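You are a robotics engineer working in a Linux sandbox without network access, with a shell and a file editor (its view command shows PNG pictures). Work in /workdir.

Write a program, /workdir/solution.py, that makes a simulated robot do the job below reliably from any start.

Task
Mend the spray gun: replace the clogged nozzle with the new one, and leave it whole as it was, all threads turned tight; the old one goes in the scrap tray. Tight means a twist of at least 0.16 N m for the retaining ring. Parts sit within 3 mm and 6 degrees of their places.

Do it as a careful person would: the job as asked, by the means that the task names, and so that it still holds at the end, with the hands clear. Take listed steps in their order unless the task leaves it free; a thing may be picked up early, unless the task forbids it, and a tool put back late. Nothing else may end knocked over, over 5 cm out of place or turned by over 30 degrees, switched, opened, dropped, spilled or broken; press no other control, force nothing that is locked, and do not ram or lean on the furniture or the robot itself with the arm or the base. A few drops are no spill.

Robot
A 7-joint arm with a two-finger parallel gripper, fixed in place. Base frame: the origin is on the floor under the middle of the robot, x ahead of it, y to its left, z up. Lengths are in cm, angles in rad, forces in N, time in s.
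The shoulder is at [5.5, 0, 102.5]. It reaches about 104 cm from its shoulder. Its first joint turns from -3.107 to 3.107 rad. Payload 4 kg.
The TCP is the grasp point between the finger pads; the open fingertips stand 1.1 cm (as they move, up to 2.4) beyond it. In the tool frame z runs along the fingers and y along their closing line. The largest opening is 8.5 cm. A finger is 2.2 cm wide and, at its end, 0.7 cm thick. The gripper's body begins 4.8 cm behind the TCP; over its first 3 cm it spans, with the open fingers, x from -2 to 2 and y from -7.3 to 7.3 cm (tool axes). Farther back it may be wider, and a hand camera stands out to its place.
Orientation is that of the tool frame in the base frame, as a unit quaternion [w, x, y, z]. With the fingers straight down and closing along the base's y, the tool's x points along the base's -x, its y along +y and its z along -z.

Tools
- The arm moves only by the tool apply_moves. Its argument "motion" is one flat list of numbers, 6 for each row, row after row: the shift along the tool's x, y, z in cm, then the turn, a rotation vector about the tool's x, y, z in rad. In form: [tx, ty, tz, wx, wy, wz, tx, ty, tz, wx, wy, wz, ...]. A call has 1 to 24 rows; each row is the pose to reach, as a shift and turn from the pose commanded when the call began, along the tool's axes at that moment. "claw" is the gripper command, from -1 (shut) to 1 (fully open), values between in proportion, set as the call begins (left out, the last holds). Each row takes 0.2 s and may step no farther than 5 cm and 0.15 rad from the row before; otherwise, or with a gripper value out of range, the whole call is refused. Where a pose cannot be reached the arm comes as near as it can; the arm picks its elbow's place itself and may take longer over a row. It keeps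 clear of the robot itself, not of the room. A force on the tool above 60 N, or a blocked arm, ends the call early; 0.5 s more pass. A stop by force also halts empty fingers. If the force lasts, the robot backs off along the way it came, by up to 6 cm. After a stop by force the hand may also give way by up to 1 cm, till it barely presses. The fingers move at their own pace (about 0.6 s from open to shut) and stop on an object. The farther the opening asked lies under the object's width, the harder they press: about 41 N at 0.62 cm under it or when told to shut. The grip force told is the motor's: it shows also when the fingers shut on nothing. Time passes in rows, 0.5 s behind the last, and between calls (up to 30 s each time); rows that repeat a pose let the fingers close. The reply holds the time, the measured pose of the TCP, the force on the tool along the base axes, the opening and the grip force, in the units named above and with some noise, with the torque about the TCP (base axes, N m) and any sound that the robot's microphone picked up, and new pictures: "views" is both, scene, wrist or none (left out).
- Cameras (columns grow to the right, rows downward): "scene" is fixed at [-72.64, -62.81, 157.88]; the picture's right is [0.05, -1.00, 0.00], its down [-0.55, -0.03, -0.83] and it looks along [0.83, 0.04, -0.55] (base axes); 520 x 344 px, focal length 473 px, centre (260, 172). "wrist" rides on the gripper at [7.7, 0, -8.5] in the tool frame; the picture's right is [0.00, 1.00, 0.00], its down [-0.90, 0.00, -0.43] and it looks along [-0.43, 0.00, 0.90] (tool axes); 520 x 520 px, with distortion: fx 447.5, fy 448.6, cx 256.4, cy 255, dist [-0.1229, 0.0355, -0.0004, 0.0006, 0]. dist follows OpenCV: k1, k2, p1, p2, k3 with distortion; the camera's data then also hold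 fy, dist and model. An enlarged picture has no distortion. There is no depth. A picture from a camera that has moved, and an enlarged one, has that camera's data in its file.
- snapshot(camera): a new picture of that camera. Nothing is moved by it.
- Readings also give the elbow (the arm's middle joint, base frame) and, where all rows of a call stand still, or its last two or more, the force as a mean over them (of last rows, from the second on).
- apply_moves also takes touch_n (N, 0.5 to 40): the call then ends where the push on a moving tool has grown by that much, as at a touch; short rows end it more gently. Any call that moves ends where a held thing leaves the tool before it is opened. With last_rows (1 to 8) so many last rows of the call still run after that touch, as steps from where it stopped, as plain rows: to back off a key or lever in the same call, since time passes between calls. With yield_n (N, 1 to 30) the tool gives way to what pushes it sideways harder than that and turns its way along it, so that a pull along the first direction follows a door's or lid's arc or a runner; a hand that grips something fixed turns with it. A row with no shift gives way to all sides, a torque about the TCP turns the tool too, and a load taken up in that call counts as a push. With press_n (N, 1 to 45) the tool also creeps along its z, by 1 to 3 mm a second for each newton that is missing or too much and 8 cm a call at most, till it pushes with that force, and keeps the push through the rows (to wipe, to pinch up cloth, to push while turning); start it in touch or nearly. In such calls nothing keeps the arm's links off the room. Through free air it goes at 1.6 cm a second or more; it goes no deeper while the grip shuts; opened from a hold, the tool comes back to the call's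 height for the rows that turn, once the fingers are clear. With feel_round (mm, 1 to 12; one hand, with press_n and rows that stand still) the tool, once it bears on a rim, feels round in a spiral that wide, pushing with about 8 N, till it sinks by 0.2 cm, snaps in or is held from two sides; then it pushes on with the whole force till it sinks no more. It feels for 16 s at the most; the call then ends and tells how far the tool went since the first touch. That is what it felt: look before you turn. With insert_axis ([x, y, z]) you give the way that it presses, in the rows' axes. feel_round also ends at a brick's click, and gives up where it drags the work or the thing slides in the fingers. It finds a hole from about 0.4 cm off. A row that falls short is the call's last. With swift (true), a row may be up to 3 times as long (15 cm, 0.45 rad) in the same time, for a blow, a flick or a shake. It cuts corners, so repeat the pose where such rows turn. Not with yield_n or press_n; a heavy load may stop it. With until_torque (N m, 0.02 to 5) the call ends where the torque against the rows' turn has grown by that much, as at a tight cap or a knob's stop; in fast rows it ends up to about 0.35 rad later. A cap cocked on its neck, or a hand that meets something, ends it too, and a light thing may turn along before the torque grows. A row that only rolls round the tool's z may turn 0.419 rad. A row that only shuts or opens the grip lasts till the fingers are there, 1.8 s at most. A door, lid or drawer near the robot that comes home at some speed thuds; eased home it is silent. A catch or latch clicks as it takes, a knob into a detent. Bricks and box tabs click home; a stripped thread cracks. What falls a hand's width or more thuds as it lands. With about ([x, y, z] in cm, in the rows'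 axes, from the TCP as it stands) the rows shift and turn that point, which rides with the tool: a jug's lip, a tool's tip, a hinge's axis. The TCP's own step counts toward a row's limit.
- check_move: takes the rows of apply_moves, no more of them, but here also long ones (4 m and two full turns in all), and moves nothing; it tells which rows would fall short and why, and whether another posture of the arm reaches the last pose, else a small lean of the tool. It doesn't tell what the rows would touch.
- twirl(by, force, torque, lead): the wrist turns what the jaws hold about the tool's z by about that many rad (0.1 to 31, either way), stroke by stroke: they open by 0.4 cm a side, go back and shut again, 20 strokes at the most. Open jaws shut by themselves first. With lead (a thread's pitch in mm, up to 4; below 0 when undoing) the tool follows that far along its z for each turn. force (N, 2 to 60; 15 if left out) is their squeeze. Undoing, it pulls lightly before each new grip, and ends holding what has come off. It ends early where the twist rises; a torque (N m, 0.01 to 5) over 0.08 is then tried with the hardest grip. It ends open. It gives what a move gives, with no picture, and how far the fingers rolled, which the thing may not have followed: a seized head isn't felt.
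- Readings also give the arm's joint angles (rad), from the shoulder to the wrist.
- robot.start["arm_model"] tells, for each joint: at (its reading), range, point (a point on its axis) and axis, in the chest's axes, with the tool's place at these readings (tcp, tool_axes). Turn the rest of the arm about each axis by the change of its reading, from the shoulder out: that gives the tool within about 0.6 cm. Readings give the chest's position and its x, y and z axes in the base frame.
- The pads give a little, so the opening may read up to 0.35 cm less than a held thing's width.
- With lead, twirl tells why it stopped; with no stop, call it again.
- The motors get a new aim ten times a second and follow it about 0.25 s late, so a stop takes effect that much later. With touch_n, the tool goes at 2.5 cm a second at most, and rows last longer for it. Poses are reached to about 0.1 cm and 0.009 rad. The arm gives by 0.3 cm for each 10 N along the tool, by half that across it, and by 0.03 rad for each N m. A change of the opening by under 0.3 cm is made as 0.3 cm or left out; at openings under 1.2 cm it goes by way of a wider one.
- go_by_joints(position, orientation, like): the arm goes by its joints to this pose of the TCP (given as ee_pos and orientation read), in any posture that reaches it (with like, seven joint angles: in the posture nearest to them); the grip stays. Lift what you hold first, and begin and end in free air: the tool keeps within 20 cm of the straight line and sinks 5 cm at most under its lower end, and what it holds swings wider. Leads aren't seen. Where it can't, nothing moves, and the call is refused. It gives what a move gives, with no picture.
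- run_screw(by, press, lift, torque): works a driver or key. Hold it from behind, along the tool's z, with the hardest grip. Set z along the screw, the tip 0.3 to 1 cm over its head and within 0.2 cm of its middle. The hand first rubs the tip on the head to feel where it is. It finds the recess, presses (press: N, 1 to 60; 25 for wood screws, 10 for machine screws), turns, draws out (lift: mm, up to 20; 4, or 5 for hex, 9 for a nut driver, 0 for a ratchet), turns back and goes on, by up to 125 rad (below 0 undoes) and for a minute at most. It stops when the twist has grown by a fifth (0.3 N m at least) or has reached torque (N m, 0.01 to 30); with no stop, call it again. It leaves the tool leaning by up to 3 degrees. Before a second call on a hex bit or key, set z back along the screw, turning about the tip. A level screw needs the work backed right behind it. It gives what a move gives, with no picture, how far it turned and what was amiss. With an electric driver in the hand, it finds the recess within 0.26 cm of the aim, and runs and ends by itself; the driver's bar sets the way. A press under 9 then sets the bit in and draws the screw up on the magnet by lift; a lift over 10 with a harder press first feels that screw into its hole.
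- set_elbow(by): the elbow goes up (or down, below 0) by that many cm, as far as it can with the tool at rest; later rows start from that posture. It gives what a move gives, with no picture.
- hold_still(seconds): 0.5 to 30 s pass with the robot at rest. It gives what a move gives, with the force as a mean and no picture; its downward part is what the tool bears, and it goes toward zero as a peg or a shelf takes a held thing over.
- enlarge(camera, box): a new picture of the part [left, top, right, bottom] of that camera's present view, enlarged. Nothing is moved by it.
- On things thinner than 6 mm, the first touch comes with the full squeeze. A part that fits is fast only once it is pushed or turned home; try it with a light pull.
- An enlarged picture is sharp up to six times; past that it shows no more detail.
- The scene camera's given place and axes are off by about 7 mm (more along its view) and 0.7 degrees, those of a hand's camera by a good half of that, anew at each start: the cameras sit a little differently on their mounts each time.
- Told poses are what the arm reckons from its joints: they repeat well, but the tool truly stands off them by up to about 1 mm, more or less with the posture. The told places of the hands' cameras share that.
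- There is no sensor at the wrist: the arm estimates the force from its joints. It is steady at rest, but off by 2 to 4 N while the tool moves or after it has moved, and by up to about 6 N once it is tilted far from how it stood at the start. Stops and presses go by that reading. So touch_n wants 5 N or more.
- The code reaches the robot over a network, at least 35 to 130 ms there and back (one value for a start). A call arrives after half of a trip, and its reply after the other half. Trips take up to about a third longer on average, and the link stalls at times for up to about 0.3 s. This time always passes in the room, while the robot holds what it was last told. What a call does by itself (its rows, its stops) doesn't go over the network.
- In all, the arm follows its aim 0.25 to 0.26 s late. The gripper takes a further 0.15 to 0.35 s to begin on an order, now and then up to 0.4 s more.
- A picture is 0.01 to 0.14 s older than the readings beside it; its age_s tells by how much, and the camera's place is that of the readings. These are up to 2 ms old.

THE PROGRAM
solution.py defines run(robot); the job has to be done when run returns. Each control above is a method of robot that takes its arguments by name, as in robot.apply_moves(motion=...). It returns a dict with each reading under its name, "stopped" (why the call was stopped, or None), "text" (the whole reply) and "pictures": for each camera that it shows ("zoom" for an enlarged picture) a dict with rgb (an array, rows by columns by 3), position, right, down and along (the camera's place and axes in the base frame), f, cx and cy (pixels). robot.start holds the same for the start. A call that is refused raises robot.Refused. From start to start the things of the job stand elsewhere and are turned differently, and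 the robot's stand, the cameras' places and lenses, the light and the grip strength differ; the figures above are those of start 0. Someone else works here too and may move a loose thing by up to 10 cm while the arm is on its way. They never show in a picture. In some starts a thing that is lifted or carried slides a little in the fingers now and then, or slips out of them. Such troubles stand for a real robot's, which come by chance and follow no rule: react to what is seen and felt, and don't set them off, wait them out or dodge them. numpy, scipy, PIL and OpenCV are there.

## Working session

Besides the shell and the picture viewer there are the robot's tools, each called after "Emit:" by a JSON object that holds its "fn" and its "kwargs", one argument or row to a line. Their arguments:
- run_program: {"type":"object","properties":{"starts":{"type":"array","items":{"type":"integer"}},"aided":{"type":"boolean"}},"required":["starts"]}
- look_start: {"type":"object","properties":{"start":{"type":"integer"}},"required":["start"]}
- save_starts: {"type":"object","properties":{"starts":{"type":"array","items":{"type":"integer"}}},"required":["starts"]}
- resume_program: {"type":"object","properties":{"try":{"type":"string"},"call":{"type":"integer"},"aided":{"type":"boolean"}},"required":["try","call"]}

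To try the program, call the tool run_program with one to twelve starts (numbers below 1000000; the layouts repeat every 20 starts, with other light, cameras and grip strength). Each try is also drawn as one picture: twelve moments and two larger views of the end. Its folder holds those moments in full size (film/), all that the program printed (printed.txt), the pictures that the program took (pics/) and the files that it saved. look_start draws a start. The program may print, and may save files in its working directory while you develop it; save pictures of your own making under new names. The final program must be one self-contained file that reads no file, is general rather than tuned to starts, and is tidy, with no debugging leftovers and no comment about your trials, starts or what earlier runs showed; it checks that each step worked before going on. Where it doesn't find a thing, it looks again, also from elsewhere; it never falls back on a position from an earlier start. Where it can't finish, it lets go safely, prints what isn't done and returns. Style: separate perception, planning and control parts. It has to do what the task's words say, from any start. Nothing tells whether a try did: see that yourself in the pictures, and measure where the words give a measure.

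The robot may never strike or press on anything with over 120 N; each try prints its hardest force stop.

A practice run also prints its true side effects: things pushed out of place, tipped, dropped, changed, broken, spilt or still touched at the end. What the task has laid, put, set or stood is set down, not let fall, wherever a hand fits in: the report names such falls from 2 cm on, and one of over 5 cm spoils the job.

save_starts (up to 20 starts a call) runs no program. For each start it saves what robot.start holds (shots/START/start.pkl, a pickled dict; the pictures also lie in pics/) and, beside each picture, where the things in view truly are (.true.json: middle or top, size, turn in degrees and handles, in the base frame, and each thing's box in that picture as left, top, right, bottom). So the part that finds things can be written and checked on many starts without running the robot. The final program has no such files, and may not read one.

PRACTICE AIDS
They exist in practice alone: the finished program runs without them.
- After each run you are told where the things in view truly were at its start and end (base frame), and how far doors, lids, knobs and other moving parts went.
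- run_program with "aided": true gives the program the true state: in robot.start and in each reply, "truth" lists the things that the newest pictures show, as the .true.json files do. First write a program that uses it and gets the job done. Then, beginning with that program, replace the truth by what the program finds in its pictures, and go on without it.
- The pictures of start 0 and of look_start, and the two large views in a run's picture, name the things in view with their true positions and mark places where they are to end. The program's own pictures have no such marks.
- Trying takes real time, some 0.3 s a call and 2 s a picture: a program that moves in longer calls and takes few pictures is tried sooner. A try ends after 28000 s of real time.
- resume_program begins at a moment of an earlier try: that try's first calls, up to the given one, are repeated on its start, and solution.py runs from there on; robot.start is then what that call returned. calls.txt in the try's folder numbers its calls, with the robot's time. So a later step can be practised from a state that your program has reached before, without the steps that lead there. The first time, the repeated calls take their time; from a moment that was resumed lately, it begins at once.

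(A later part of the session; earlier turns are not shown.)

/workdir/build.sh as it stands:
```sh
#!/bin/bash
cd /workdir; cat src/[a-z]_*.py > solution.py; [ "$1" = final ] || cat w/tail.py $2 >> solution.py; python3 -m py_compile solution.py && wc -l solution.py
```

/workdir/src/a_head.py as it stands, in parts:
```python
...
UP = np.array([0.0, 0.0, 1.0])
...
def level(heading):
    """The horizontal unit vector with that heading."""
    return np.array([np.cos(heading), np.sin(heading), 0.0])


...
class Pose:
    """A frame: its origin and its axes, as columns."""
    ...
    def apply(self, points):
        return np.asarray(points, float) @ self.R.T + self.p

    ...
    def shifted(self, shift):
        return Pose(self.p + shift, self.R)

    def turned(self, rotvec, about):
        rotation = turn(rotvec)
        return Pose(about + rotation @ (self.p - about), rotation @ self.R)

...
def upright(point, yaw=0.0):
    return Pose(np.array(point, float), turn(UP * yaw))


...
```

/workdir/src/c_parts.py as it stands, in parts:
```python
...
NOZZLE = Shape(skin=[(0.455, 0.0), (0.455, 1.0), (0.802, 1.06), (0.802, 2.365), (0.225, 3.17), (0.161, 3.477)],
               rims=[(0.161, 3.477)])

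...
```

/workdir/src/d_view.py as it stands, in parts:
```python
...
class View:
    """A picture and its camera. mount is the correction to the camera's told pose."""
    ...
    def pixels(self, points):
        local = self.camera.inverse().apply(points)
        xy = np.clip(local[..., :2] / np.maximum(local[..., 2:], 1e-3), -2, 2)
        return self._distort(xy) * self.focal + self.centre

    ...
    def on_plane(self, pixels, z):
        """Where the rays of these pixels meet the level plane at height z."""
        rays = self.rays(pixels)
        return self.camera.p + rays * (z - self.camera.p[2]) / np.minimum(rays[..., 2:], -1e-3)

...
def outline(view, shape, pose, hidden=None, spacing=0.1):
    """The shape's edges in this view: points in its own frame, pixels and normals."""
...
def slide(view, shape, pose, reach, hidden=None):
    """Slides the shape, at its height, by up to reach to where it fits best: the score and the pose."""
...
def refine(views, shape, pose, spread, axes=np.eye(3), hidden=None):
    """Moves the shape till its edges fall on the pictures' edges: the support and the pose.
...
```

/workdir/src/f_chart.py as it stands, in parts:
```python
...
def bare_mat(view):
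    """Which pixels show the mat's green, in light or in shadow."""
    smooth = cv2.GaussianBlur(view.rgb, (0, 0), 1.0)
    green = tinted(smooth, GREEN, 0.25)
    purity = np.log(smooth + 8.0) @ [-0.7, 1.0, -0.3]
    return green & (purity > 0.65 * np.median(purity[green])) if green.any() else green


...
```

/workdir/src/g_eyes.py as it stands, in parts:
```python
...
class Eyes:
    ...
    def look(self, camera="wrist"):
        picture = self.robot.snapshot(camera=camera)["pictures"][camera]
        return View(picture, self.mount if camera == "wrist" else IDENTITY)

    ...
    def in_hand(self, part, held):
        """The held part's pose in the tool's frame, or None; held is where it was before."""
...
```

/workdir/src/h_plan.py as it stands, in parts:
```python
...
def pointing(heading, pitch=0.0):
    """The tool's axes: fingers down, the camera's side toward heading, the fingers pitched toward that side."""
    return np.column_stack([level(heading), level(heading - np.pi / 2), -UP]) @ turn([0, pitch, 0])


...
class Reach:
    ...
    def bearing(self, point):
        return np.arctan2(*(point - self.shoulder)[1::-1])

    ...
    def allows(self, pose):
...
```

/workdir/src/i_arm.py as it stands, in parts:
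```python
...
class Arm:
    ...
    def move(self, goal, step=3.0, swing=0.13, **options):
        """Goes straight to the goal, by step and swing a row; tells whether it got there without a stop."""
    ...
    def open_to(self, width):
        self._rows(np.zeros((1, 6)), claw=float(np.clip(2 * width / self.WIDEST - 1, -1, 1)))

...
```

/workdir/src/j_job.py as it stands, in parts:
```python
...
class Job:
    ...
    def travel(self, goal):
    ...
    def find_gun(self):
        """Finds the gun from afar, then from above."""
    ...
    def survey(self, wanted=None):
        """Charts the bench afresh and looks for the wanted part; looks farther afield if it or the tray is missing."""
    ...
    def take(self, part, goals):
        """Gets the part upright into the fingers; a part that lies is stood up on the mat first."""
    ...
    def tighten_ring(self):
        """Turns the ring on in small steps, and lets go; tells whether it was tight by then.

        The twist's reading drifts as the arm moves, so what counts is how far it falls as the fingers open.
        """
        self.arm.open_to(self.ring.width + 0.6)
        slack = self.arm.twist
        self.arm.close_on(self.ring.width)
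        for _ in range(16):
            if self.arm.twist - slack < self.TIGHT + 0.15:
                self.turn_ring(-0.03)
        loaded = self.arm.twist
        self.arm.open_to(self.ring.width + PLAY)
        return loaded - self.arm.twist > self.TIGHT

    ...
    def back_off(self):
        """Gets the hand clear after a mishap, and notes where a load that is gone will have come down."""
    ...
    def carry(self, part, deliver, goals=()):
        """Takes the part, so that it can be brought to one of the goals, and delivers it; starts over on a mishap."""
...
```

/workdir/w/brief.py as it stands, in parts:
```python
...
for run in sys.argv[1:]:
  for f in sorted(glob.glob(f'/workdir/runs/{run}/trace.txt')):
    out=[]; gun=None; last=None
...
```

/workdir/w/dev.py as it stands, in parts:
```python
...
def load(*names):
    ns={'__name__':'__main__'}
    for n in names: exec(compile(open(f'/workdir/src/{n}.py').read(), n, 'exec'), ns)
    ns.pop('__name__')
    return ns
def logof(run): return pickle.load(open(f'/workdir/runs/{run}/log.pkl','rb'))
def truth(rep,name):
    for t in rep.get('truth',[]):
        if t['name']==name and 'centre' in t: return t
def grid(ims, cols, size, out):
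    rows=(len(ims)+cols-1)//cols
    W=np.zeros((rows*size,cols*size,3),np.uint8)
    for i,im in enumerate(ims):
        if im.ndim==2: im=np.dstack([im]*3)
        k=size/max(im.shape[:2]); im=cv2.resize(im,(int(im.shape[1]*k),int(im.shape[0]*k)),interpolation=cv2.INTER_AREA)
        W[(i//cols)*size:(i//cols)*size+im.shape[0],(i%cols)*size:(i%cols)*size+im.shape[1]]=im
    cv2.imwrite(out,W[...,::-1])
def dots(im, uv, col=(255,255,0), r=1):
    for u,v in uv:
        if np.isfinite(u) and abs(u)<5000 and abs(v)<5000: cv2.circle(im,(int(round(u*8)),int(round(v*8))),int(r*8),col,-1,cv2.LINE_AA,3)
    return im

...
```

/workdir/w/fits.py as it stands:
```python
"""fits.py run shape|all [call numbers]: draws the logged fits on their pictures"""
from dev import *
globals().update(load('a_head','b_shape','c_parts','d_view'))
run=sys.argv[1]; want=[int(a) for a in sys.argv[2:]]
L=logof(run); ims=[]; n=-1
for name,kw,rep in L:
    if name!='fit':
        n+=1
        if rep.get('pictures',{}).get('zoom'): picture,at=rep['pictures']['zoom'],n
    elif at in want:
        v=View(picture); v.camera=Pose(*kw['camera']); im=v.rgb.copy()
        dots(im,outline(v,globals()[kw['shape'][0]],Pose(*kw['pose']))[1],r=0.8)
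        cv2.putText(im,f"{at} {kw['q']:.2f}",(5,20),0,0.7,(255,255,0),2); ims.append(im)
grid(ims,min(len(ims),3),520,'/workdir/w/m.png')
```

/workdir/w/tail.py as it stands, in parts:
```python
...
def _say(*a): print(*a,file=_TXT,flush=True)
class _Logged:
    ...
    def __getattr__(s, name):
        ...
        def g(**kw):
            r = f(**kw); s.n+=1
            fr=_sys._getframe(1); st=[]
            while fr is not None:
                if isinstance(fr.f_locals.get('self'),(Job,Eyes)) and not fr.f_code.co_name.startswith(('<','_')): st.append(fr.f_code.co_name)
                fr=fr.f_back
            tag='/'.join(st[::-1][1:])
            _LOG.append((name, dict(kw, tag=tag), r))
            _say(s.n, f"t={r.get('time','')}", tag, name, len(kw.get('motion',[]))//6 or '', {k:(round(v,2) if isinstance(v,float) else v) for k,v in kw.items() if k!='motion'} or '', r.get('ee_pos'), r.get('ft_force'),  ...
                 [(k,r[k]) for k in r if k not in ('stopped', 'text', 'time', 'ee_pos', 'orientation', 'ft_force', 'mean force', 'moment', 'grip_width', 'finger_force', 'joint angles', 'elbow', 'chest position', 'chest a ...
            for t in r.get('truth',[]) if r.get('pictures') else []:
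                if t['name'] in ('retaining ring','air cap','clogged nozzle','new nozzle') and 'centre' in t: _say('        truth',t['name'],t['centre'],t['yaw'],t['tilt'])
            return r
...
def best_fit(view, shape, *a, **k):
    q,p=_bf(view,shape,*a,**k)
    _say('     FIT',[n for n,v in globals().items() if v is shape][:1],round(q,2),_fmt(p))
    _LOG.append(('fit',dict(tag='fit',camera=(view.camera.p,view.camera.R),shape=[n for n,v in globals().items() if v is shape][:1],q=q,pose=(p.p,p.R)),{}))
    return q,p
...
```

```bash
cd /workdir && python3 w/brief.py '015_*'; grep -h "tighten_ring\|TIGHT" runs/015_start3/trace.txt | tail -16 | cut -c1-200 | awk '{print $1,$2,$(NF-2),$(NF-1),$NF}' | tr '\n' ';'
```

```text
015_start0 N(+0.01,-0.05) C(+0.01,+0.05,45.4) t t t T0.77 H(+0.03,+0.03,46.9) | looks 0 calls 283
015_start19 N(+0.04,+0.02) C(+0.11,+0.00,45.3) slid-ret t T0.67 H(-0.02,+0.01,45.7) | looks 0 calls 253
015_start3 slid-new new:-0.3 N(-0.02,-0.08) C(+0.08,+0.01,45.7) t T0.72 H(-0.07,-0.01,45.4) | looks 0 calls 239
015_start6 N(-0.02,-0.05) C(-0.08,+0.05,45.6) t t t T0.8 H(-0.01,+0.03,44.7) | looks 0 calls 279
212 t=393.3 0.11 4.46 38.5;213 t=394.3 0.16 4.46 38.8;214 t=395.3 0.1 4.46 39.1;215 t=396.3 0.03 4.46 38.9;216 t=397.3 -0.02 4.46 38.6;217 t=398.3 -0.04 4.46 38.9;218 t=399.5 -0.08 5.87 0.2;TIGHT False False 0.04 0.82;228 t=425.1 0.11 5.04 0.1;229 t=426.9 0.11 4.43 38.8;230 t=427.9 0.48 4.43 38.2;231 t=428.9 0.52 4.43 38.3;232 t=429.9 0.46 4.43 38.8;233 t=430.9 0.92 4.43 38.9;234 t=432.2 0.2 5.9 0.1;TIGHT True True 0.72 0.93;
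```

View /workdir/runs/015_start0/film.png

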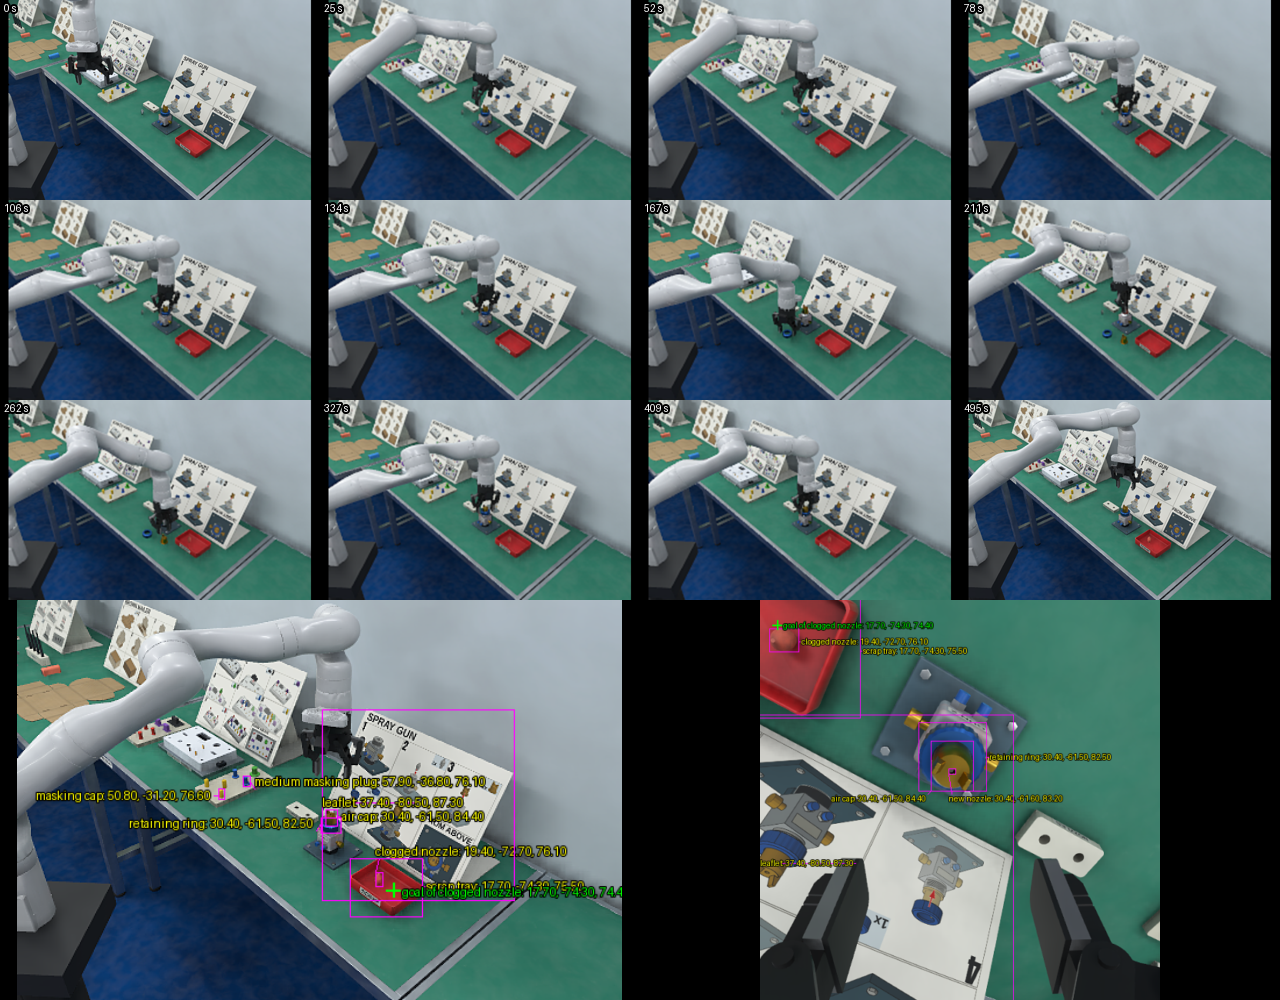

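```bash
cd /workdir && sed -i "s/tag='\/'.join(st\[::-1\]\[1:\])/tag='\/'.join(st[::-1])/" w/tail.py && cat > solution.py <<'E'
def run(robot):
    r=robot.apply_moves(motion=[0]*6,claw=-1)
    out=[]
    for i in range(24):
        r=robot.apply_moves(motion=[0,0,0,0,0,0.02]*2)
        out.append((r['moment'][2],r['grip_width']))
        extra=[k for k in r if 'sound' in k or 'heard' in k]
        if extra: print(i,[(k,r[k]) for k in extra])
    print(r['finger_force'],out)
    print(robot.apply_moves(motion=[0]*6,claw=1)['moment'])
E
```

```text
(no output)
```

Emit:
{"fn": "resume_program", "kwargs": {
  "try": "015_start3",
  "call": 234,
  "aided": true
}}

```text
start 3: the program ran to its end; ended at 460 s after 26 calls; force stops 0; side effects: none; picture: runs/016_start3/film.png
truly, at the start (base frame, cm): new nozzle middle [26.1, -33.0, 75.7], turned 165.0 degrees; air cap middle [30.4, -40.3, 84.4], turned -135.0 degrees; retaining ring middle [30.4, -40.3, 82.5], turned -135.0 degrees; scrap tray top [17.7, -53.0, 74.4], turned -135.0 degrees; scrap tray middle [17.7, -53.0, 75.5], turned -135.0 degrees; leaflet middle [39.3, -61.9, 87.3], turned -129.0 degrees
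truly, at the end (base frame, cm): air cap middle [30.5, -40.3, 84.4], turned -135.0 degrees; retaining ring middle [30.4, -40.3, 82.5], turned -175.0 degrees; clogged nozzle middle [18.4, -51.3, 76.1], turned -71.0 degrees; scrap tray top [17.7, -53.0, 74.4], turned -135.0 degrees; scrap tray middle [17.7, -53.0, 75.5], turned -135.0 degrees; leaflet middle [39.3, -61.9, 87.3], turned -129.0 degrees
37.3 [(0.67, 4.43), (0.88, 4.43), (0.79, 4.46), (0.61, 4.46), (0.69, 4.46), (0.7, 4.54), (0.62, 4.54), (0.56, 4.54), (0.55, 4.54), (0.47, 4.54), (0.37, 4.54), (0.44, 4.54), (0.36, 4.46), (0.35, 4.46), (0.28, 4.46), (0.21, 4.46), (0.23, 4.43), (0.06, 4.43), (0.03, 4.39), (0.13, 4.39), (0.35, 4.39), (0.49, 4.36), (0.64, 4.36), (0.78, 4.39)]
[0.06, -0.16, 0.15]
```

```bash
cd /workdir && sed -i 's/< self.TIGHT + 0.15:/< self.TIGHT + 0.1:/' src/j_job.py && cat > w/x_topple.py <<'E'
def _scenario(robot):
    job=Job(robot); job.find_gun(); job.survey(job.new)
    rng=np.random.default_rng(int(abs(job.gun.p[0])*100))
    job.take(job.new,())
    for k in range(4):
        arm=job.arm
        h=job.reach.bearing(arm.pose.p)+rng.uniform(-2,2)
        pose=Pose(arm.aim.p,pointing(h,rng.choice([-0.2,0.2])))
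        if job.reach.allows(pose): job.travel(pose)
        arm.move(arm.aim.shifted(-1.2*UP)); arm.open_to(3.0); arm.open_to(0.9)
        _say('#### DROPPED',k); t=arm.reading['time']
        try:
            job.back_off(); job.survey()
            job.carry(job.new,lambda:job.measure_only())
            print(k,'ok',round(arm.reading['time']-t),np.round(job.held.axis,2))
        except Trouble as e:
            print(k,'failed',e); break
def _m(self): self.held=self.eyes.in_hand(self.load,self.held) or self.held
Job.measure_only=_m
_run=_scenario
E
./build.sh dev w/x_topple.py
```

```text
1522 solution.py
```

Emit:
{"fn": "run_program", "kwargs": {
  "starts": [3,0],
  "aided": true
}}

```text
start 3: the program ran to its end; ended at 386 s after 227 calls; force stops 0; side effects: none; picture: runs/017_start3/film.png
truly, at the start (base frame, cm): new nozzle middle [26.1, -33.0, 75.7], turned 165.0 degrees; air cap middle [30.4, -40.3, 84.4], turned -135.0 degrees; retaining ring middle [30.4, -40.3, 82.5], turned -135.0 degrees; scrap tray top [17.7, -53.0, 74.4], turned -135.0 degrees; scrap tray middle [17.7, -53.0, 75.5], turned -135.0 degrees; leaflet middle [39.3, -61.9, 87.3], turned -129.0 degrees
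truly, at the end (base frame, cm): new nozzle middle [24.3, -31.7, 74.8], turned -105.0 degrees; air cap middle [30.4, -40.3, 84.4], turned -135.0 degrees; retaining ring middle [30.4, -40.3, 82.5], turned -135.0 degrees; scrap tray middle [17.7, -53.0, 75.5], turned -135.0 degrees; leaflet middle [39.3, -61.9, 87.3], turned -129.0 degrees
0 ok 28 [-0.    0.02 -1.  ]
1 ok 28 [-0.    0.02 -1.  ]
Mishap: the fingers missed the new nozzle.
Mishap: the fingers missed the new nozzle.
Mishap: the fingers missed the new nozzle.
Mishap: the fingers missed the new nozzle.
Mishap: the fingers missed the new nozzle.
2 failed the new nozzle could not be brought to its place

start 0: the program ran to its end; ended at 997 s after 583 calls; force stops 0; side effects: none; picture: runs/017_start0/film.png
truly, at the start (base frame, cm): new nozzle middle [39.1, -49.7, 75.7], turned 118.0 degrees; air cap middle [30.4, -61.5, 84.4], turned -135.0 degrees; retaining ring middle [30.4, -61.5, 82.5], turned -135.0 degrees; scrap tray top [17.7, -74.2, 74.4], turned -135.0 degrees
truly, at the end (base frame, cm): new nozzle middle [27.4, -51.4, 74.8], turned 50.0 degrees; air cap middle [30.5, -61.6, 84.4], turned -135.0 degrees; retaining ring middle [30.4, -61.5, 82.5], turned -135.0 degrees; scrap tray top [17.7, -74.2, 74.4], turned -135.0 degrees; scrap tray middle [17.7, -74.2, 75.5], turned -135.0 degrees; leaflet middle [37.4, -80.5, 87.3], turned -135.0 degrees; masking cap middle [50.8, -31.2, 76.6], turned -135.0 degrees; medium masking plug middle [57.9, -36.8, 76.1], turned -135.0 degrees; large masking plug middle [63.3, -38.5, 76.1], turned -135.0 degrees; medium masking plug middle [61.6, -33.2, 76.1], turned -135.0 degrees
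0 ok 30 [-0.01  0.01 -1.  ]
Mishap: the fingers missed the new nozzle.
Mishap: the new nozzle could not be taken.
Mishap: the new nozzle could not be taken.
Mishap: the new nozzle could not be taken.
Mishap: the new nozzle could not be taken.
1 failed the new nozzle could not be brought to its place
```

```bash
cd /workdir && cat > w/tr.py <<'E'
"""tr.py run first last [name]: short trace"""
import sys,re
run,a,b=sys.argv[1],int(sys.argv[2]),int(sys.argv[3]); name=sys.argv[4] if len(sys.argv)>4 else 'new nozzle'
n=0
for l in open(f'/workdir/runs/{run}/trace.txt'):
    w=l.split()
    if w and w[0].isdigit():
        n=int(w[0])
        if a<=n<=b and 'settle' not in l:
            if 'enlarge' in l or 'snapshot' in l: print(n,w[2].split('/',1)[-1][-30:])
            else:
                rest=l[l.index('apply_moves')+12:].rstrip()
                if 'travel' in w[2] and 'stopped' not in l: continue
                print(n,'/'.join(w[2].split('/')[-2:]),rest[:170])
    elif a<=n<=b and (w[0]!='truth' or name in l): print('  ',' '.join(w)[:130])
E
grep -n "####" runs/017_start3/trace.txt runs/017_start0/trace.txt; awk '/#### DROPPED 2/{f=1} f&&/^[0-9]/{print $1; exit}' runs/017_start3/trace.txt; python3 w/tr.py 017_start3 95 135
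```

```text
runs/017_start3/trace.txt:104:#### DROPPED 0
runs/017_start3/trace.txt:149:#### DROPPED 1
runs/017_start3/trace.txt:195:#### DROPPED 2
runs/017_start0/trace.txt:109:#### DROPPED 0
runs/017_start0/trace.txt:156:#### DROPPED 1
81
95 take/survey/look
   truth new nozzle [24.3, -31.7, 74.8] -105.0 90
96 take/survey/spot/locate/zoom
   truth new nozzle [24.3, -31.7, 74.8] -105.0 90
   FIT ['NOZZLE'] 0.28 p=[26.17, -31.87, 73.97] axis=[-0.003, -0.001, 1.0] yaw=87.2
   FIT ['NOZZLE'] 0.4 p=[27.06, -31.99, 75.91] axis=[-0.979, 0.175, -0.106] yaw=78.5
97 take/survey/spot/locate/zoom
   truth new nozzle [24.3, -31.7, 74.8] -105.0 90
   FIT ['NOZZLE'] 0.31 p=[26.14, -31.9, 73.96] axis=[-0.0, 0.002, 1.0] yaw=87.2
   FIT ['NOZZLE'] 0.34 p=[27.31, -31.93, 76.54] axis=[-0.981, 0.165, -0.099] yaw=79.7
99 take/survey/look
   truth new nozzle [24.3, -31.7, 74.8] -105.0 90
100 take/survey/spot/locate/zoom
   truth new nozzle [24.3, -31.7, 74.8] -105.0 90
   FIT ['NOZZLE'] 0.28 p=[24.41, -32.37, 73.96] axis=[0.0, 0.002, 1.0] yaw=87.2
   FIT ['NOZZLE'] 0.4 p=[26.02, -32.18, 75.2] axis=[-0.986, 0.168, 0.001] yaw=80.3
101 take/survey/spot/locate/zoom
   truth new nozzle [24.3, -31.7, 74.8] -105.0 90
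   FIT ['NOZZLE'] 0.23 p=[24.3, -32.4, 73.96] axis=[0.001, -0.004, 1.0] yaw=87.2
   FIT ['NOZZLE'] 0.37 p=[25.28, -32.23, 73.08] axis=[-0.151, -0.145, 0.978] yaw=87.4
103 take/survey/look
   truth new nozzle [24.3, -31.7, 74.8] -105.0 90
104 take/survey/spot/locate/zoom
   truth new nozzle [24.3, -31.7, 74.8] -105.0 90
   FIT ['NOZZLE'] 0.16 p=[26.04, -32.87, 73.96] axis=[-0.004, -0.001, 1.0] yaw=87.2
   FIT ['NOZZLE'] 0.35 p=[25.89, -31.21, 73.93] axis=[-0.255, 0.04, 0.966] yaw=85.8
106 take/survey/look
   truth new nozzle [24.3, -31.7, 74.8] -105.0 90
108 take/survey/look
   truth new nozzle [24.3, -31.7, 74.8] -105.0 90
109 take/survey/spot/locate/zoom
   truth new nozzle [24.3, -31.7, 74.8] -105.0 90
   FIT ['NOZZLE'] 0.24 p=[23.91, -32.59, 73.96] axis=[0.002, 0.002, 1.0] yaw=87.2
   FIT ['NOZZLE'] 0.38 p=[25.91, -32.43, 75.36] axis=[-0.983, 0.176, 0.052] yaw=80.8
110 take/survey/spot/locate/zoom
   truth new nozzle [24.3, -31.7, 74.8] -105.0 90
   FIT ['NOZZLE'] 0.21 p=[25.5, -32.89, 73.96] axis=[0.003, -0.0, 1.0] yaw=87.2
   FIT ['NOZZLE'] 0.38 p=[23.04, -31.89, 74.83] axis=[0.991, -0.13, -0.022] yaw=82.4
112 take/survey/look
   truth new nozzle [24.3, -31.7, 74.8] -105.0 90
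113 take/survey/spot/locate/zoom
   truth new nozzle [24.3, -31.7, 74.8] -105.0 90
   FIT ['NOZZLE'] 0.32 p=[25.17, -32.57, 73.96] axis=[-0.002, -0.002, 1.0] yaw=87.2
   FIT ['NOZZLE'] 0.4 p=[26.93, -32.32, 78.1] axis=[-0.964, 0.165, -0.211] yaw=79.1
114 take/survey/spot/locate/zoom
   truth new nozzle [24.3, -31.7, 74.8] -105.0 90
   FIT ['NOZZLE'] 0.26 p=[24.6, -31.75, 73.97] axis=[-0.0, 0.002, 1.0] yaw=87.2
   FIT ['NOZZLE'] 0.43 p=[26.79, -32.3, 77.96] axis=[-0.948, 0.164, -0.272] yaw=78.3
116 take/survey/look
   truth new nozzle [24.3, -31.7, 74.8] -105.0 90
117 take/pick 1 {'claw': -0.29} [46.26, -19.42, 101.95] [-0.1, 0.3, 3.3] 0.16 3.02 0.1
120 take/pick/locate/zoom
   truth new nozzle [24.3, -31.7, 74.8] -105.0 90
   FIT ['NOZZLE'] 0.4 p=[23.72, -31.41, 74.72] axis=[-0.017, -0.016, 1.0] yaw=74.7
121 take/survey 1 {'claw': 1.0} [24.99, -31.94, 83.8] [1.1, 0.6, 1.3] 0.0 8.53 0.1
125 take/survey/look
   truth new nozzle [24.3, -31.7, 74.8] -105.0 90
126 take/survey/spot/locate/zoom
   truth new nozzle [24.3, -31.7, 74.8] -105.0 90
   FIT ['NOZZLE'] 0.27 p=[26.13, -31.9, 73.96] axis=[0.0, 0.001, 1.0] yaw=78.3
   FIT ['NOZZLE'] 0.37 p=[26.91, -32.04, 75.61] axis=[-0.977, 0.181, -0.109] yaw=80.5
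127 take/survey/spot/locate/zoom
   truth new nozzle [24.3, -31.7, 74.8] -105.0 90
   FIT ['NOZZLE'] 0.42 p=[26.43, -32.1, 77.6] axis=[0.09, 0.25, 0.964] yaw=77.4
129 take/survey/look
   truth new nozzle [24.3, -31.7, 74.8] -105.0 90
131 take/survey/look
   truth new nozzle [24.3, -31.7, 74.8] -105.0 90
132 take/pick 1 {'claw': -0.29} [18.19, -47.92, 101.99] [-0.2, 1.1, 2.5] 0.0 2.99 0.1
134 take/pick/locate/zoom
   truth new nozzle [24.3, -31.7, 74.8] -105.0 90
   FIT ['NOZZLE'] 0.28 p=[22.67, -33.2, 78.76] axis=[0.98, -0.199, 0.0] yaw=78.5
135 take/survey 1 {'claw': 1.0} [26.58, -31.62, 85.8] [0.5, 0.4, 2.0] 0.08 8.53 0.1
```

```bash
cd /workdir/w && python3 fits.py 017_start3 96 114 134 && cp m.png m1.png && grep -A7 "locate/zoom" ../runs/017_start0/trace.txt | grep "FIT\|new nozzle\|locate/zoom" | awk '/locate/{printf "\n%s %s ",$1,($3~/spot/?"S":"P")} /truth/{printf "T%s%s%s %s ",$4,$5,$6,$8} /FIT/{printf "| %s %s%s%s ",$3,$4,$5,$6}' | sed -n 8,30p
```

```text
101 P T[23.3,-55.6,74.8] 90 | 0.56 p=[24.46,-56.17,74.81] 
116 P T[23.3,-55.6,74.8] 90 | 0.6 p=[24.81,-56.38,74.83] 
119 P T[23.3,-55.6,74.8] 90 | 0.52 p=[25.32,-56.72,76.17] 
125 P T[23.3,-55.6,74.8] 90 | 0.63 p=[24.72,-56.4,74.81] 
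131 P T[23.3,-55.6,74.8] 90 | 0.55 p=[24.47,-56.18,74.89] 
134 P T[23.3,-55.6,74.8] 90 | 0.57 p=[24.8,-56.38,74.78] 
137 P T[23.3,-55.6,74.8] 90 | 0.55 p=[24.9,-56.42,75.04] 
153 P T[27.4,-51.4,74.8] 90 | 0.34 p=[28.09,-51.58,73.13] 
157 S T[27.4,-51.4,74.8] 90 | 0.25 p=[28.89,-51.76,74.0] | 0.39 p=[29.09,-51.76,75.78] 
158 S T[27.4,-51.4,74.8] 90 | 0.39 p=[28.97,-51.72,75.26] 
161 S T[27.4,-51.4,74.8] 90 | 0.23 p=[28.25,-52.41,74.0] | 0.36 p=[28.58,-53.28,76.26] 
162 S T[27.4,-51.4,74.8] 90 | 0.4 p=[28.46,-52.67,73.93] 
168 P T[27.4,-51.4,74.8] 90 | 0.33 p=[28.05,-51.49,73.45] 
172 S T[27.4,-51.4,74.8] 90 | 0.22 p=[28.68,-52.08,74.0] | 0.46 p=[28.55,-52.38,74.36] 
179 P T[27.4,-51.4,74.8] 90 | 0.35 p=[27.82,-51.92,71.71] 
183 S T[27.4,-51.4,74.8] 90 | 0.23 p=[28.98,-51.72,74.0] | 0.37 p=[28.78,-51.8,74.9] 
184 S T[27.4,-51.4,74.8] 90 | 0.51 p=[28.54,-52.36,74.39] 
191 P T[27.4,-51.4,74.8] 90 | 0.37 p=[28.11,-52.13,73.49] 
195 S T[27.4,-51.4,74.8] 90 | 0.23 p=[28.66,-52.01,74.0] | 0.36 p=[30.2,-52.15,77.52] 
196 S T[27.4,-51.4,74.8] 90 | 0.34 p=[28.36,-52.11,73.43] 
199 S T[27.4,-51.4,74.8] 90 | 0.25 p=[28.24,-52.26,74.0] | 0.4 p=[28.06,-52.49,74.46] 
204 P T[27.4,-51.4,74.8] 90 | 0.38 p=[27.99,-52.49,74.6] 
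217 S T[27.4,-51.4,74.8] 90 | 0.25 p=[28.9,-51.76,74.0] | 0.48 p=[28.68,-52.32,74.8] 
```

View /workdir/w/m1.png

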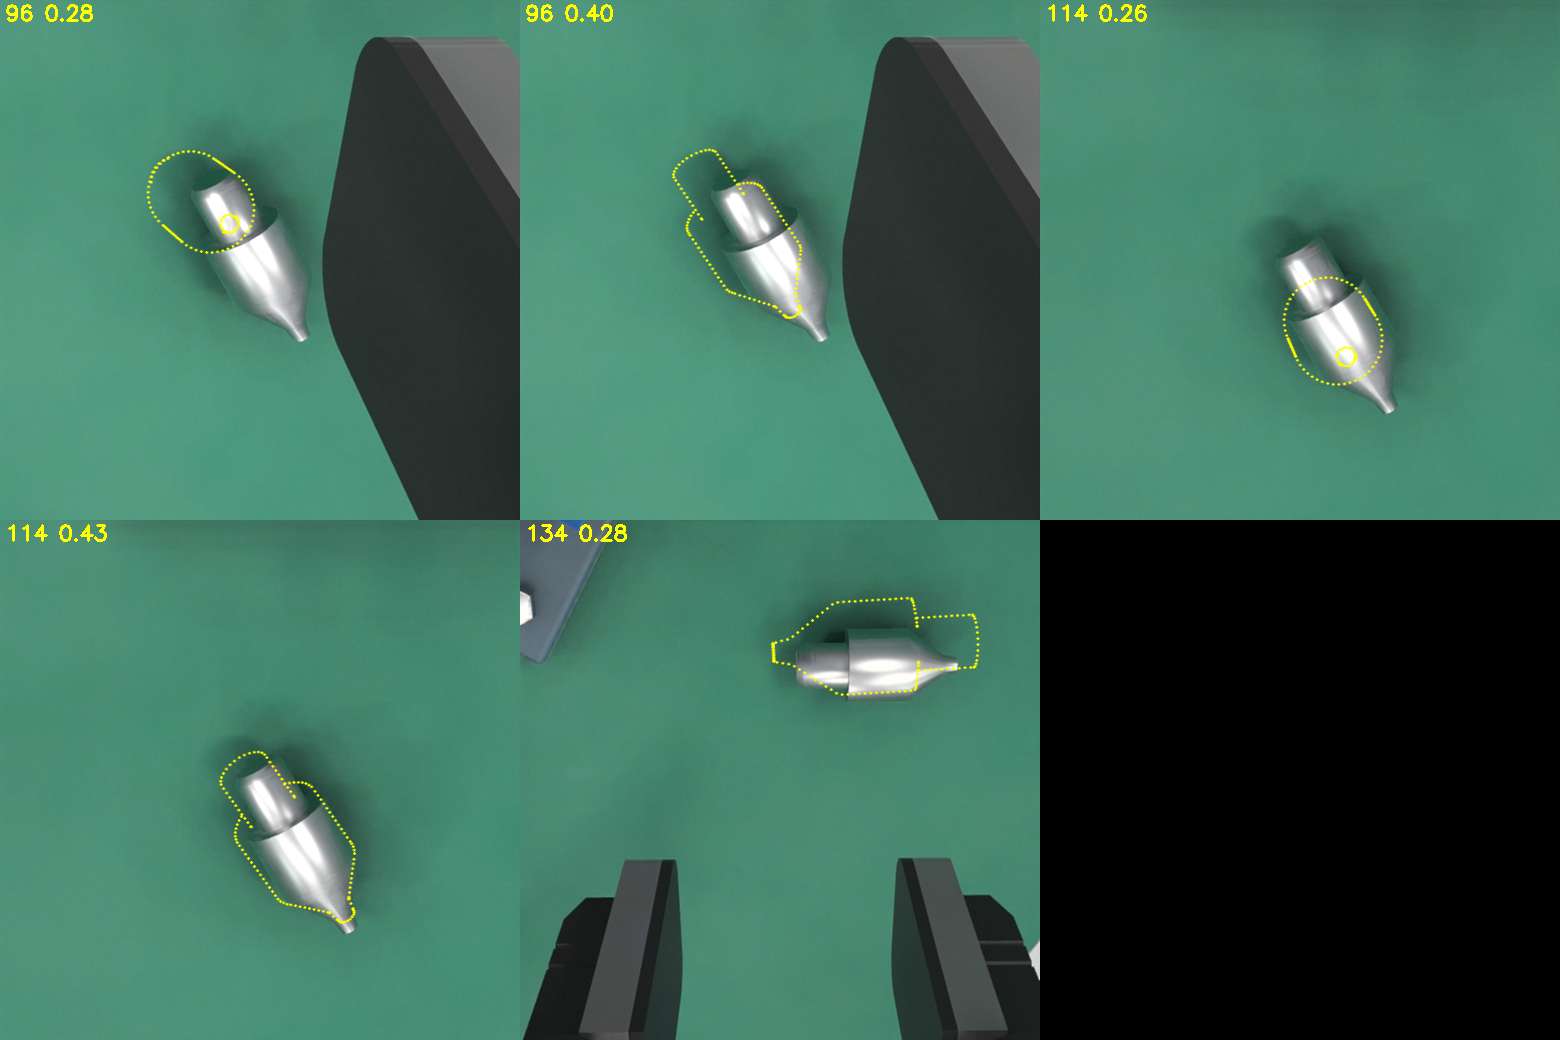

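```bash
cd /workdir && sed -i 's/rims=\[(0.161, 3.477)\])/rims=[(0.455, 0.0), (0.802, 1.06), (0.161, 3.477)])/' src/c_parts.py && cat > w/ly.py <<'E'
from dev import *
globals().update(load('a_head','b_shape','c_parts','d_view','e_spot','f_chart','g_eyes'))
def cases(runs,name='new nozzle'):
    out=[]
    for run in runs:
        n=-1; done=set(); seen=set()
        for nm,kw,rep in logof(run):
            if nm!='fit':
                n+=1
                if rep.get('pictures',{}).get('zoom'): picture,at,tr,tag=rep['pictures']['zoom'],n,truth(rep,name),kw['tag']
            elif at not in done and tr and tr['tilt']>80 and 'locate' in tag:
                done.add(at); v=View(picture); v.camera=Pose(*kw['camera'])
                key=(tuple(np.round(v.camera.p/2)),tuple(tr['centre']))
                if key in seen: continue
                seen.add(key); out.append((run,at,v,tr))
    return out
def true_pose(tr,sign=1):
    c=np.array(tr['centre']); return upright(c-NOZZLE.middle).turned(sign*np.pi/2*level(np.radians(tr['yaw'])),c)
if __name__=='__main__':
    C=cases(['017_start3','017_start0']); print(len(C)); ims=[]
    for run,at,v,tr in C[::max(1,len(C)//12)][:12]:
        fits=[refine([v],NOZZLE,slide(v,NOZZLE,true_pose(tr,s),0.2)[1],[.3,.3,.05,.02,.02,.2]) for s in (1,-1)]
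        q,p=max(fits,key=lambda f:f[0]); print(run,at,tr['centre'],tr['yaw'],[round(f[0],2) for f in fits],np.round(p.apply(NOZZLE.middle)-tr['centre'],2),np.round(p.axis,2),round(slide(v,NOZZLE,p,0.1)[0],2))
        im=v.rgb.copy(); m=~bare_mat(v); e=cv2.morphologyEx(m.astype(np.uint8),cv2.MORPH_GRADIENT,np.ones((2,2)))>0; im[e]=(255,0,0)
        dots(im,outline(v,NOZZLE,p)[1],r=0.8); u=v.pixels(p.apply(NOZZLE.middle)).astype(int); im=np.pad(im,((150,150),(150,150),(0,0)))
        ims.append(im[u[1]:u[1]+300,u[0]:u[0]+300])
    grid(ims,4,360,'/workdir/w/m.png')
E
cd w && python3 ly.py
```

```text
30
017_start3 92 [24.3, -31.7, 74.8] -105.0 [0.58, 0.33] [-0.04 -0.06  0.01] [-0.97  0.26  0.01] 0.65
017_start3 100 [24.3, -31.7, 74.8] -105.0 [0.49, 0.3] [-0.06 -0.14  0.03] [-0.97  0.25 -0.  ] 0.61
017_start3 109 [24.3, -31.7, 74.8] -105.0 [0.49, 0.31] [-0.08 -0.1  -0.04] [-0.96  0.26  0.02] 0.64
017_start3 120 [24.3, -31.7, 74.8] -105.0 [0.53, 0.29] [-0.05 -0.01 -0.02] [-0.97  0.25  0.01] 0.73
017_start3 158 [24.3, -31.7, 74.8] -105.0 [0.48, 0.26] [-0.01  0.   -0.  ] [-0.97  0.26 -0.  ] 0.63
017_start0 77 [37.4, -50.8, 74.8] 119.0 [0.27, 0.54] [-0.05  0.06  0.01] [-0.88 -0.48  0.01] 0.64
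017_start0 125 [23.3, -55.6, 74.8] 60.0 [0.31, 0.62] [-0.06  0.06  0.  ] [-0.87  0.5   0.01] 0.74
017_start0 157 [27.4, -51.4, 74.8] 50.0 [0.29, 0.49] [ 0.03  0.08 -0.  ] [-0.78  0.63  0.  ] 0.57
017_start0 168 [27.4, -51.4, 74.8] 50.0 [0.21, 0.55] [-0.08  0.06 -0.01] [-0.77  0.63 -0.02] 0.6
017_start0 204 [27.4, -51.4, 74.8] 50.0 [0.23, 0.45] [-0.07  0.04 -0.  ] [-0.77  0.64 -0.01] 0.63
017_start0 272 [27.4, -51.4, 74.8] 50.0 [0.23, 0.48] [-0.02  0.04  0.01] [-0.77  0.63 -0.  ] 0.63
017_start0 325 [27.4, -51.4, 74.8] 50.0 [0.27, 0.48] [-0.06  0.06 -0.02] [-0.77  0.64 -0.  ] 0.62
```

View /workdir/w/m.png

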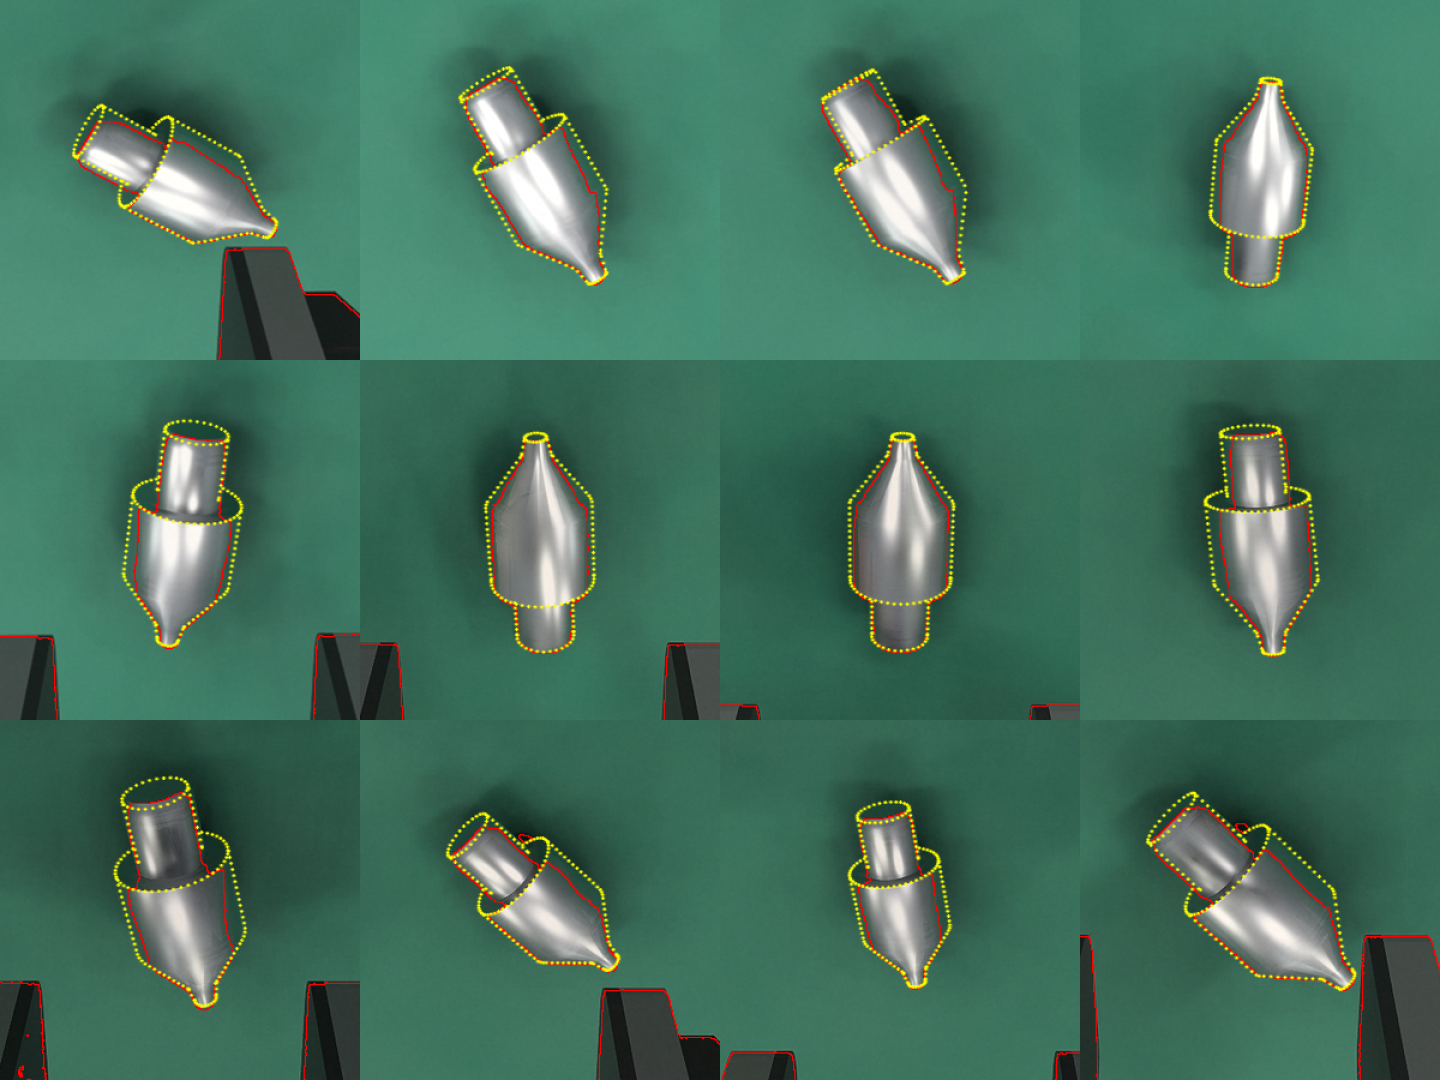

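```bash
cd /workdir/w && cat > t11.py <<'E'
from ly import *
import time
C=cases(['017_start3','017_start0'])
for N,keep in ((24,4),(36,4)):
  res=[];t=time.time()
  for run,at,v,tr in C:
    c=np.array(tr['centre']); guess=c+[0.8,-0.7,0]
    row=[]
    for z in (74.8,75.5,76.2):
        m=v.on_plane(v.pixels(guess),z)
        poses=[upright(m-NOZZLE.middle).turned(np.pi/2*level(h),m) for h in np.arange(N)*2*np.pi/N]
        q,p=best_fit(v,NOZZLE,poses,2.5,[.3,.3,.05,.02,.02,.2],keep=keep)
        row.append((q,np.linalg.norm((p.apply(NOZZLE.middle)-c)[:2])))
    res.append(np.ravel(row))
  res=np.array(res); print(N,keep,(time.time()-t)/len(C)); print(np.round(res.T,2))
E
python3 t11.py
```

```text
24 4 2.100505558649699
[[0.58 0.49 0.49 0.23 0.5  0.47 0.54 0.39 0.57 0.55 0.53 0.47 0.62 0.53 0.43 0.4  0.48 0.5  0.43 0.49 0.47 0.41 0.3  0.35 0.44 0.31 0.49 0.47 0.44 0.43]
 [0.07 0.2  0.15 2.37 0.13 0.16 0.05 0.05 0.01 0.07 0.08 0.05 0.09 0.08 0.19 0.07 0.09 0.07 0.08 0.05 0.04 0.08 0.81 1.28 1.22 0.12 0.08 0.08 0.09 0.08]
 [0.44 0.49 0.57 0.24 0.43 0.44 0.41 0.34 0.5  0.3  0.41 0.45 0.44 0.48 0.45 0.39 0.47 0.42 0.36 0.47 0.37 0.28 0.37 0.35 0.41 0.3  0.34 0.44 0.41 0.3 ]
 [0.4  0.29 0.27 2.25 0.33 0.24 0.35 0.25 0.38 0.52 0.46 0.41 0.47 0.32 0.37 0.27 0.37 0.34 0.44 0.33 0.38 0.48 0.37 0.56 0.36 1.12 1.68 0.15 0.43 0.55]
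 [0.29 0.43 0.47 0.25 0.38 0.34 0.33 0.32 0.28 0.27 0.37 0.38 0.39 0.35 0.39 0.36 0.34 0.32 0.35 0.32 0.31 0.28 0.31 0.31 0.32 0.31 0.3  0.36 0.31 0.34]
 [0.84 0.59 0.48 1.79 0.61 0.41 0.7  0.69 1.55 0.88 0.95 0.86 0.59 0.69 0.61 0.49 0.77 1.51 0.98 0.74 0.75 0.77 0.96 0.98 0.69 1.5  1.05 0.44 0.84 0.88]]
36 4 2.560675112406413
[[0.57 0.5  0.5  0.23 0.4  0.32 0.48 0.38 0.58 0.55 0.53 0.47 0.62 0.52 0.49 0.45 0.55 0.52 0.45 0.53 0.48 0.42 0.48 0.55 0.56 0.31 0.53 0.53 0.42 0.46]
 [0.07 0.2  0.15 2.37 0.23 0.05 0.07 0.05 0.   0.07 0.08 0.05 0.09 0.08 0.09 0.06 0.1  0.08 0.09 0.05 0.05 0.08 0.09 0.1  0.08 0.12 0.09 0.08 0.1  0.08]
 [0.43 0.41 0.38 0.24 0.39 0.43 0.36 0.32 0.46 0.33 0.41 0.45 0.44 0.48 0.46 0.45 0.5  0.47 0.41 0.44 0.43 0.4  0.48 0.46 0.48 0.4  0.47 0.47 0.41 0.39]
 [0.4  0.29 0.42 2.25 0.44 0.26 0.33 0.46 0.38 0.54 0.46 0.41 0.47 0.32 0.25 0.13 0.38 0.34 0.39 0.32 0.35 0.36 0.35 0.4  0.38 0.34 0.48 0.17 0.43 0.39]
 [0.34 0.36 0.38 0.24 0.44 0.43 0.42 0.35 0.35 0.32 0.37 0.38 0.39 0.36 0.41 0.42 0.32 0.34 0.34 0.32 0.43 0.32 0.31 0.35 0.33 0.36 0.34 0.3  0.3  0.34]
 [1.23 0.56 0.59 2.16 0.68 0.42 0.66 0.57 2.   0.95 0.95 0.86 0.59 0.91 0.46 0.37 0.88 1.6  0.89 0.74 0.64 0.83 0.96 0.95 1.58 0.73 1.75 0.45 0.86 0.88]]
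```

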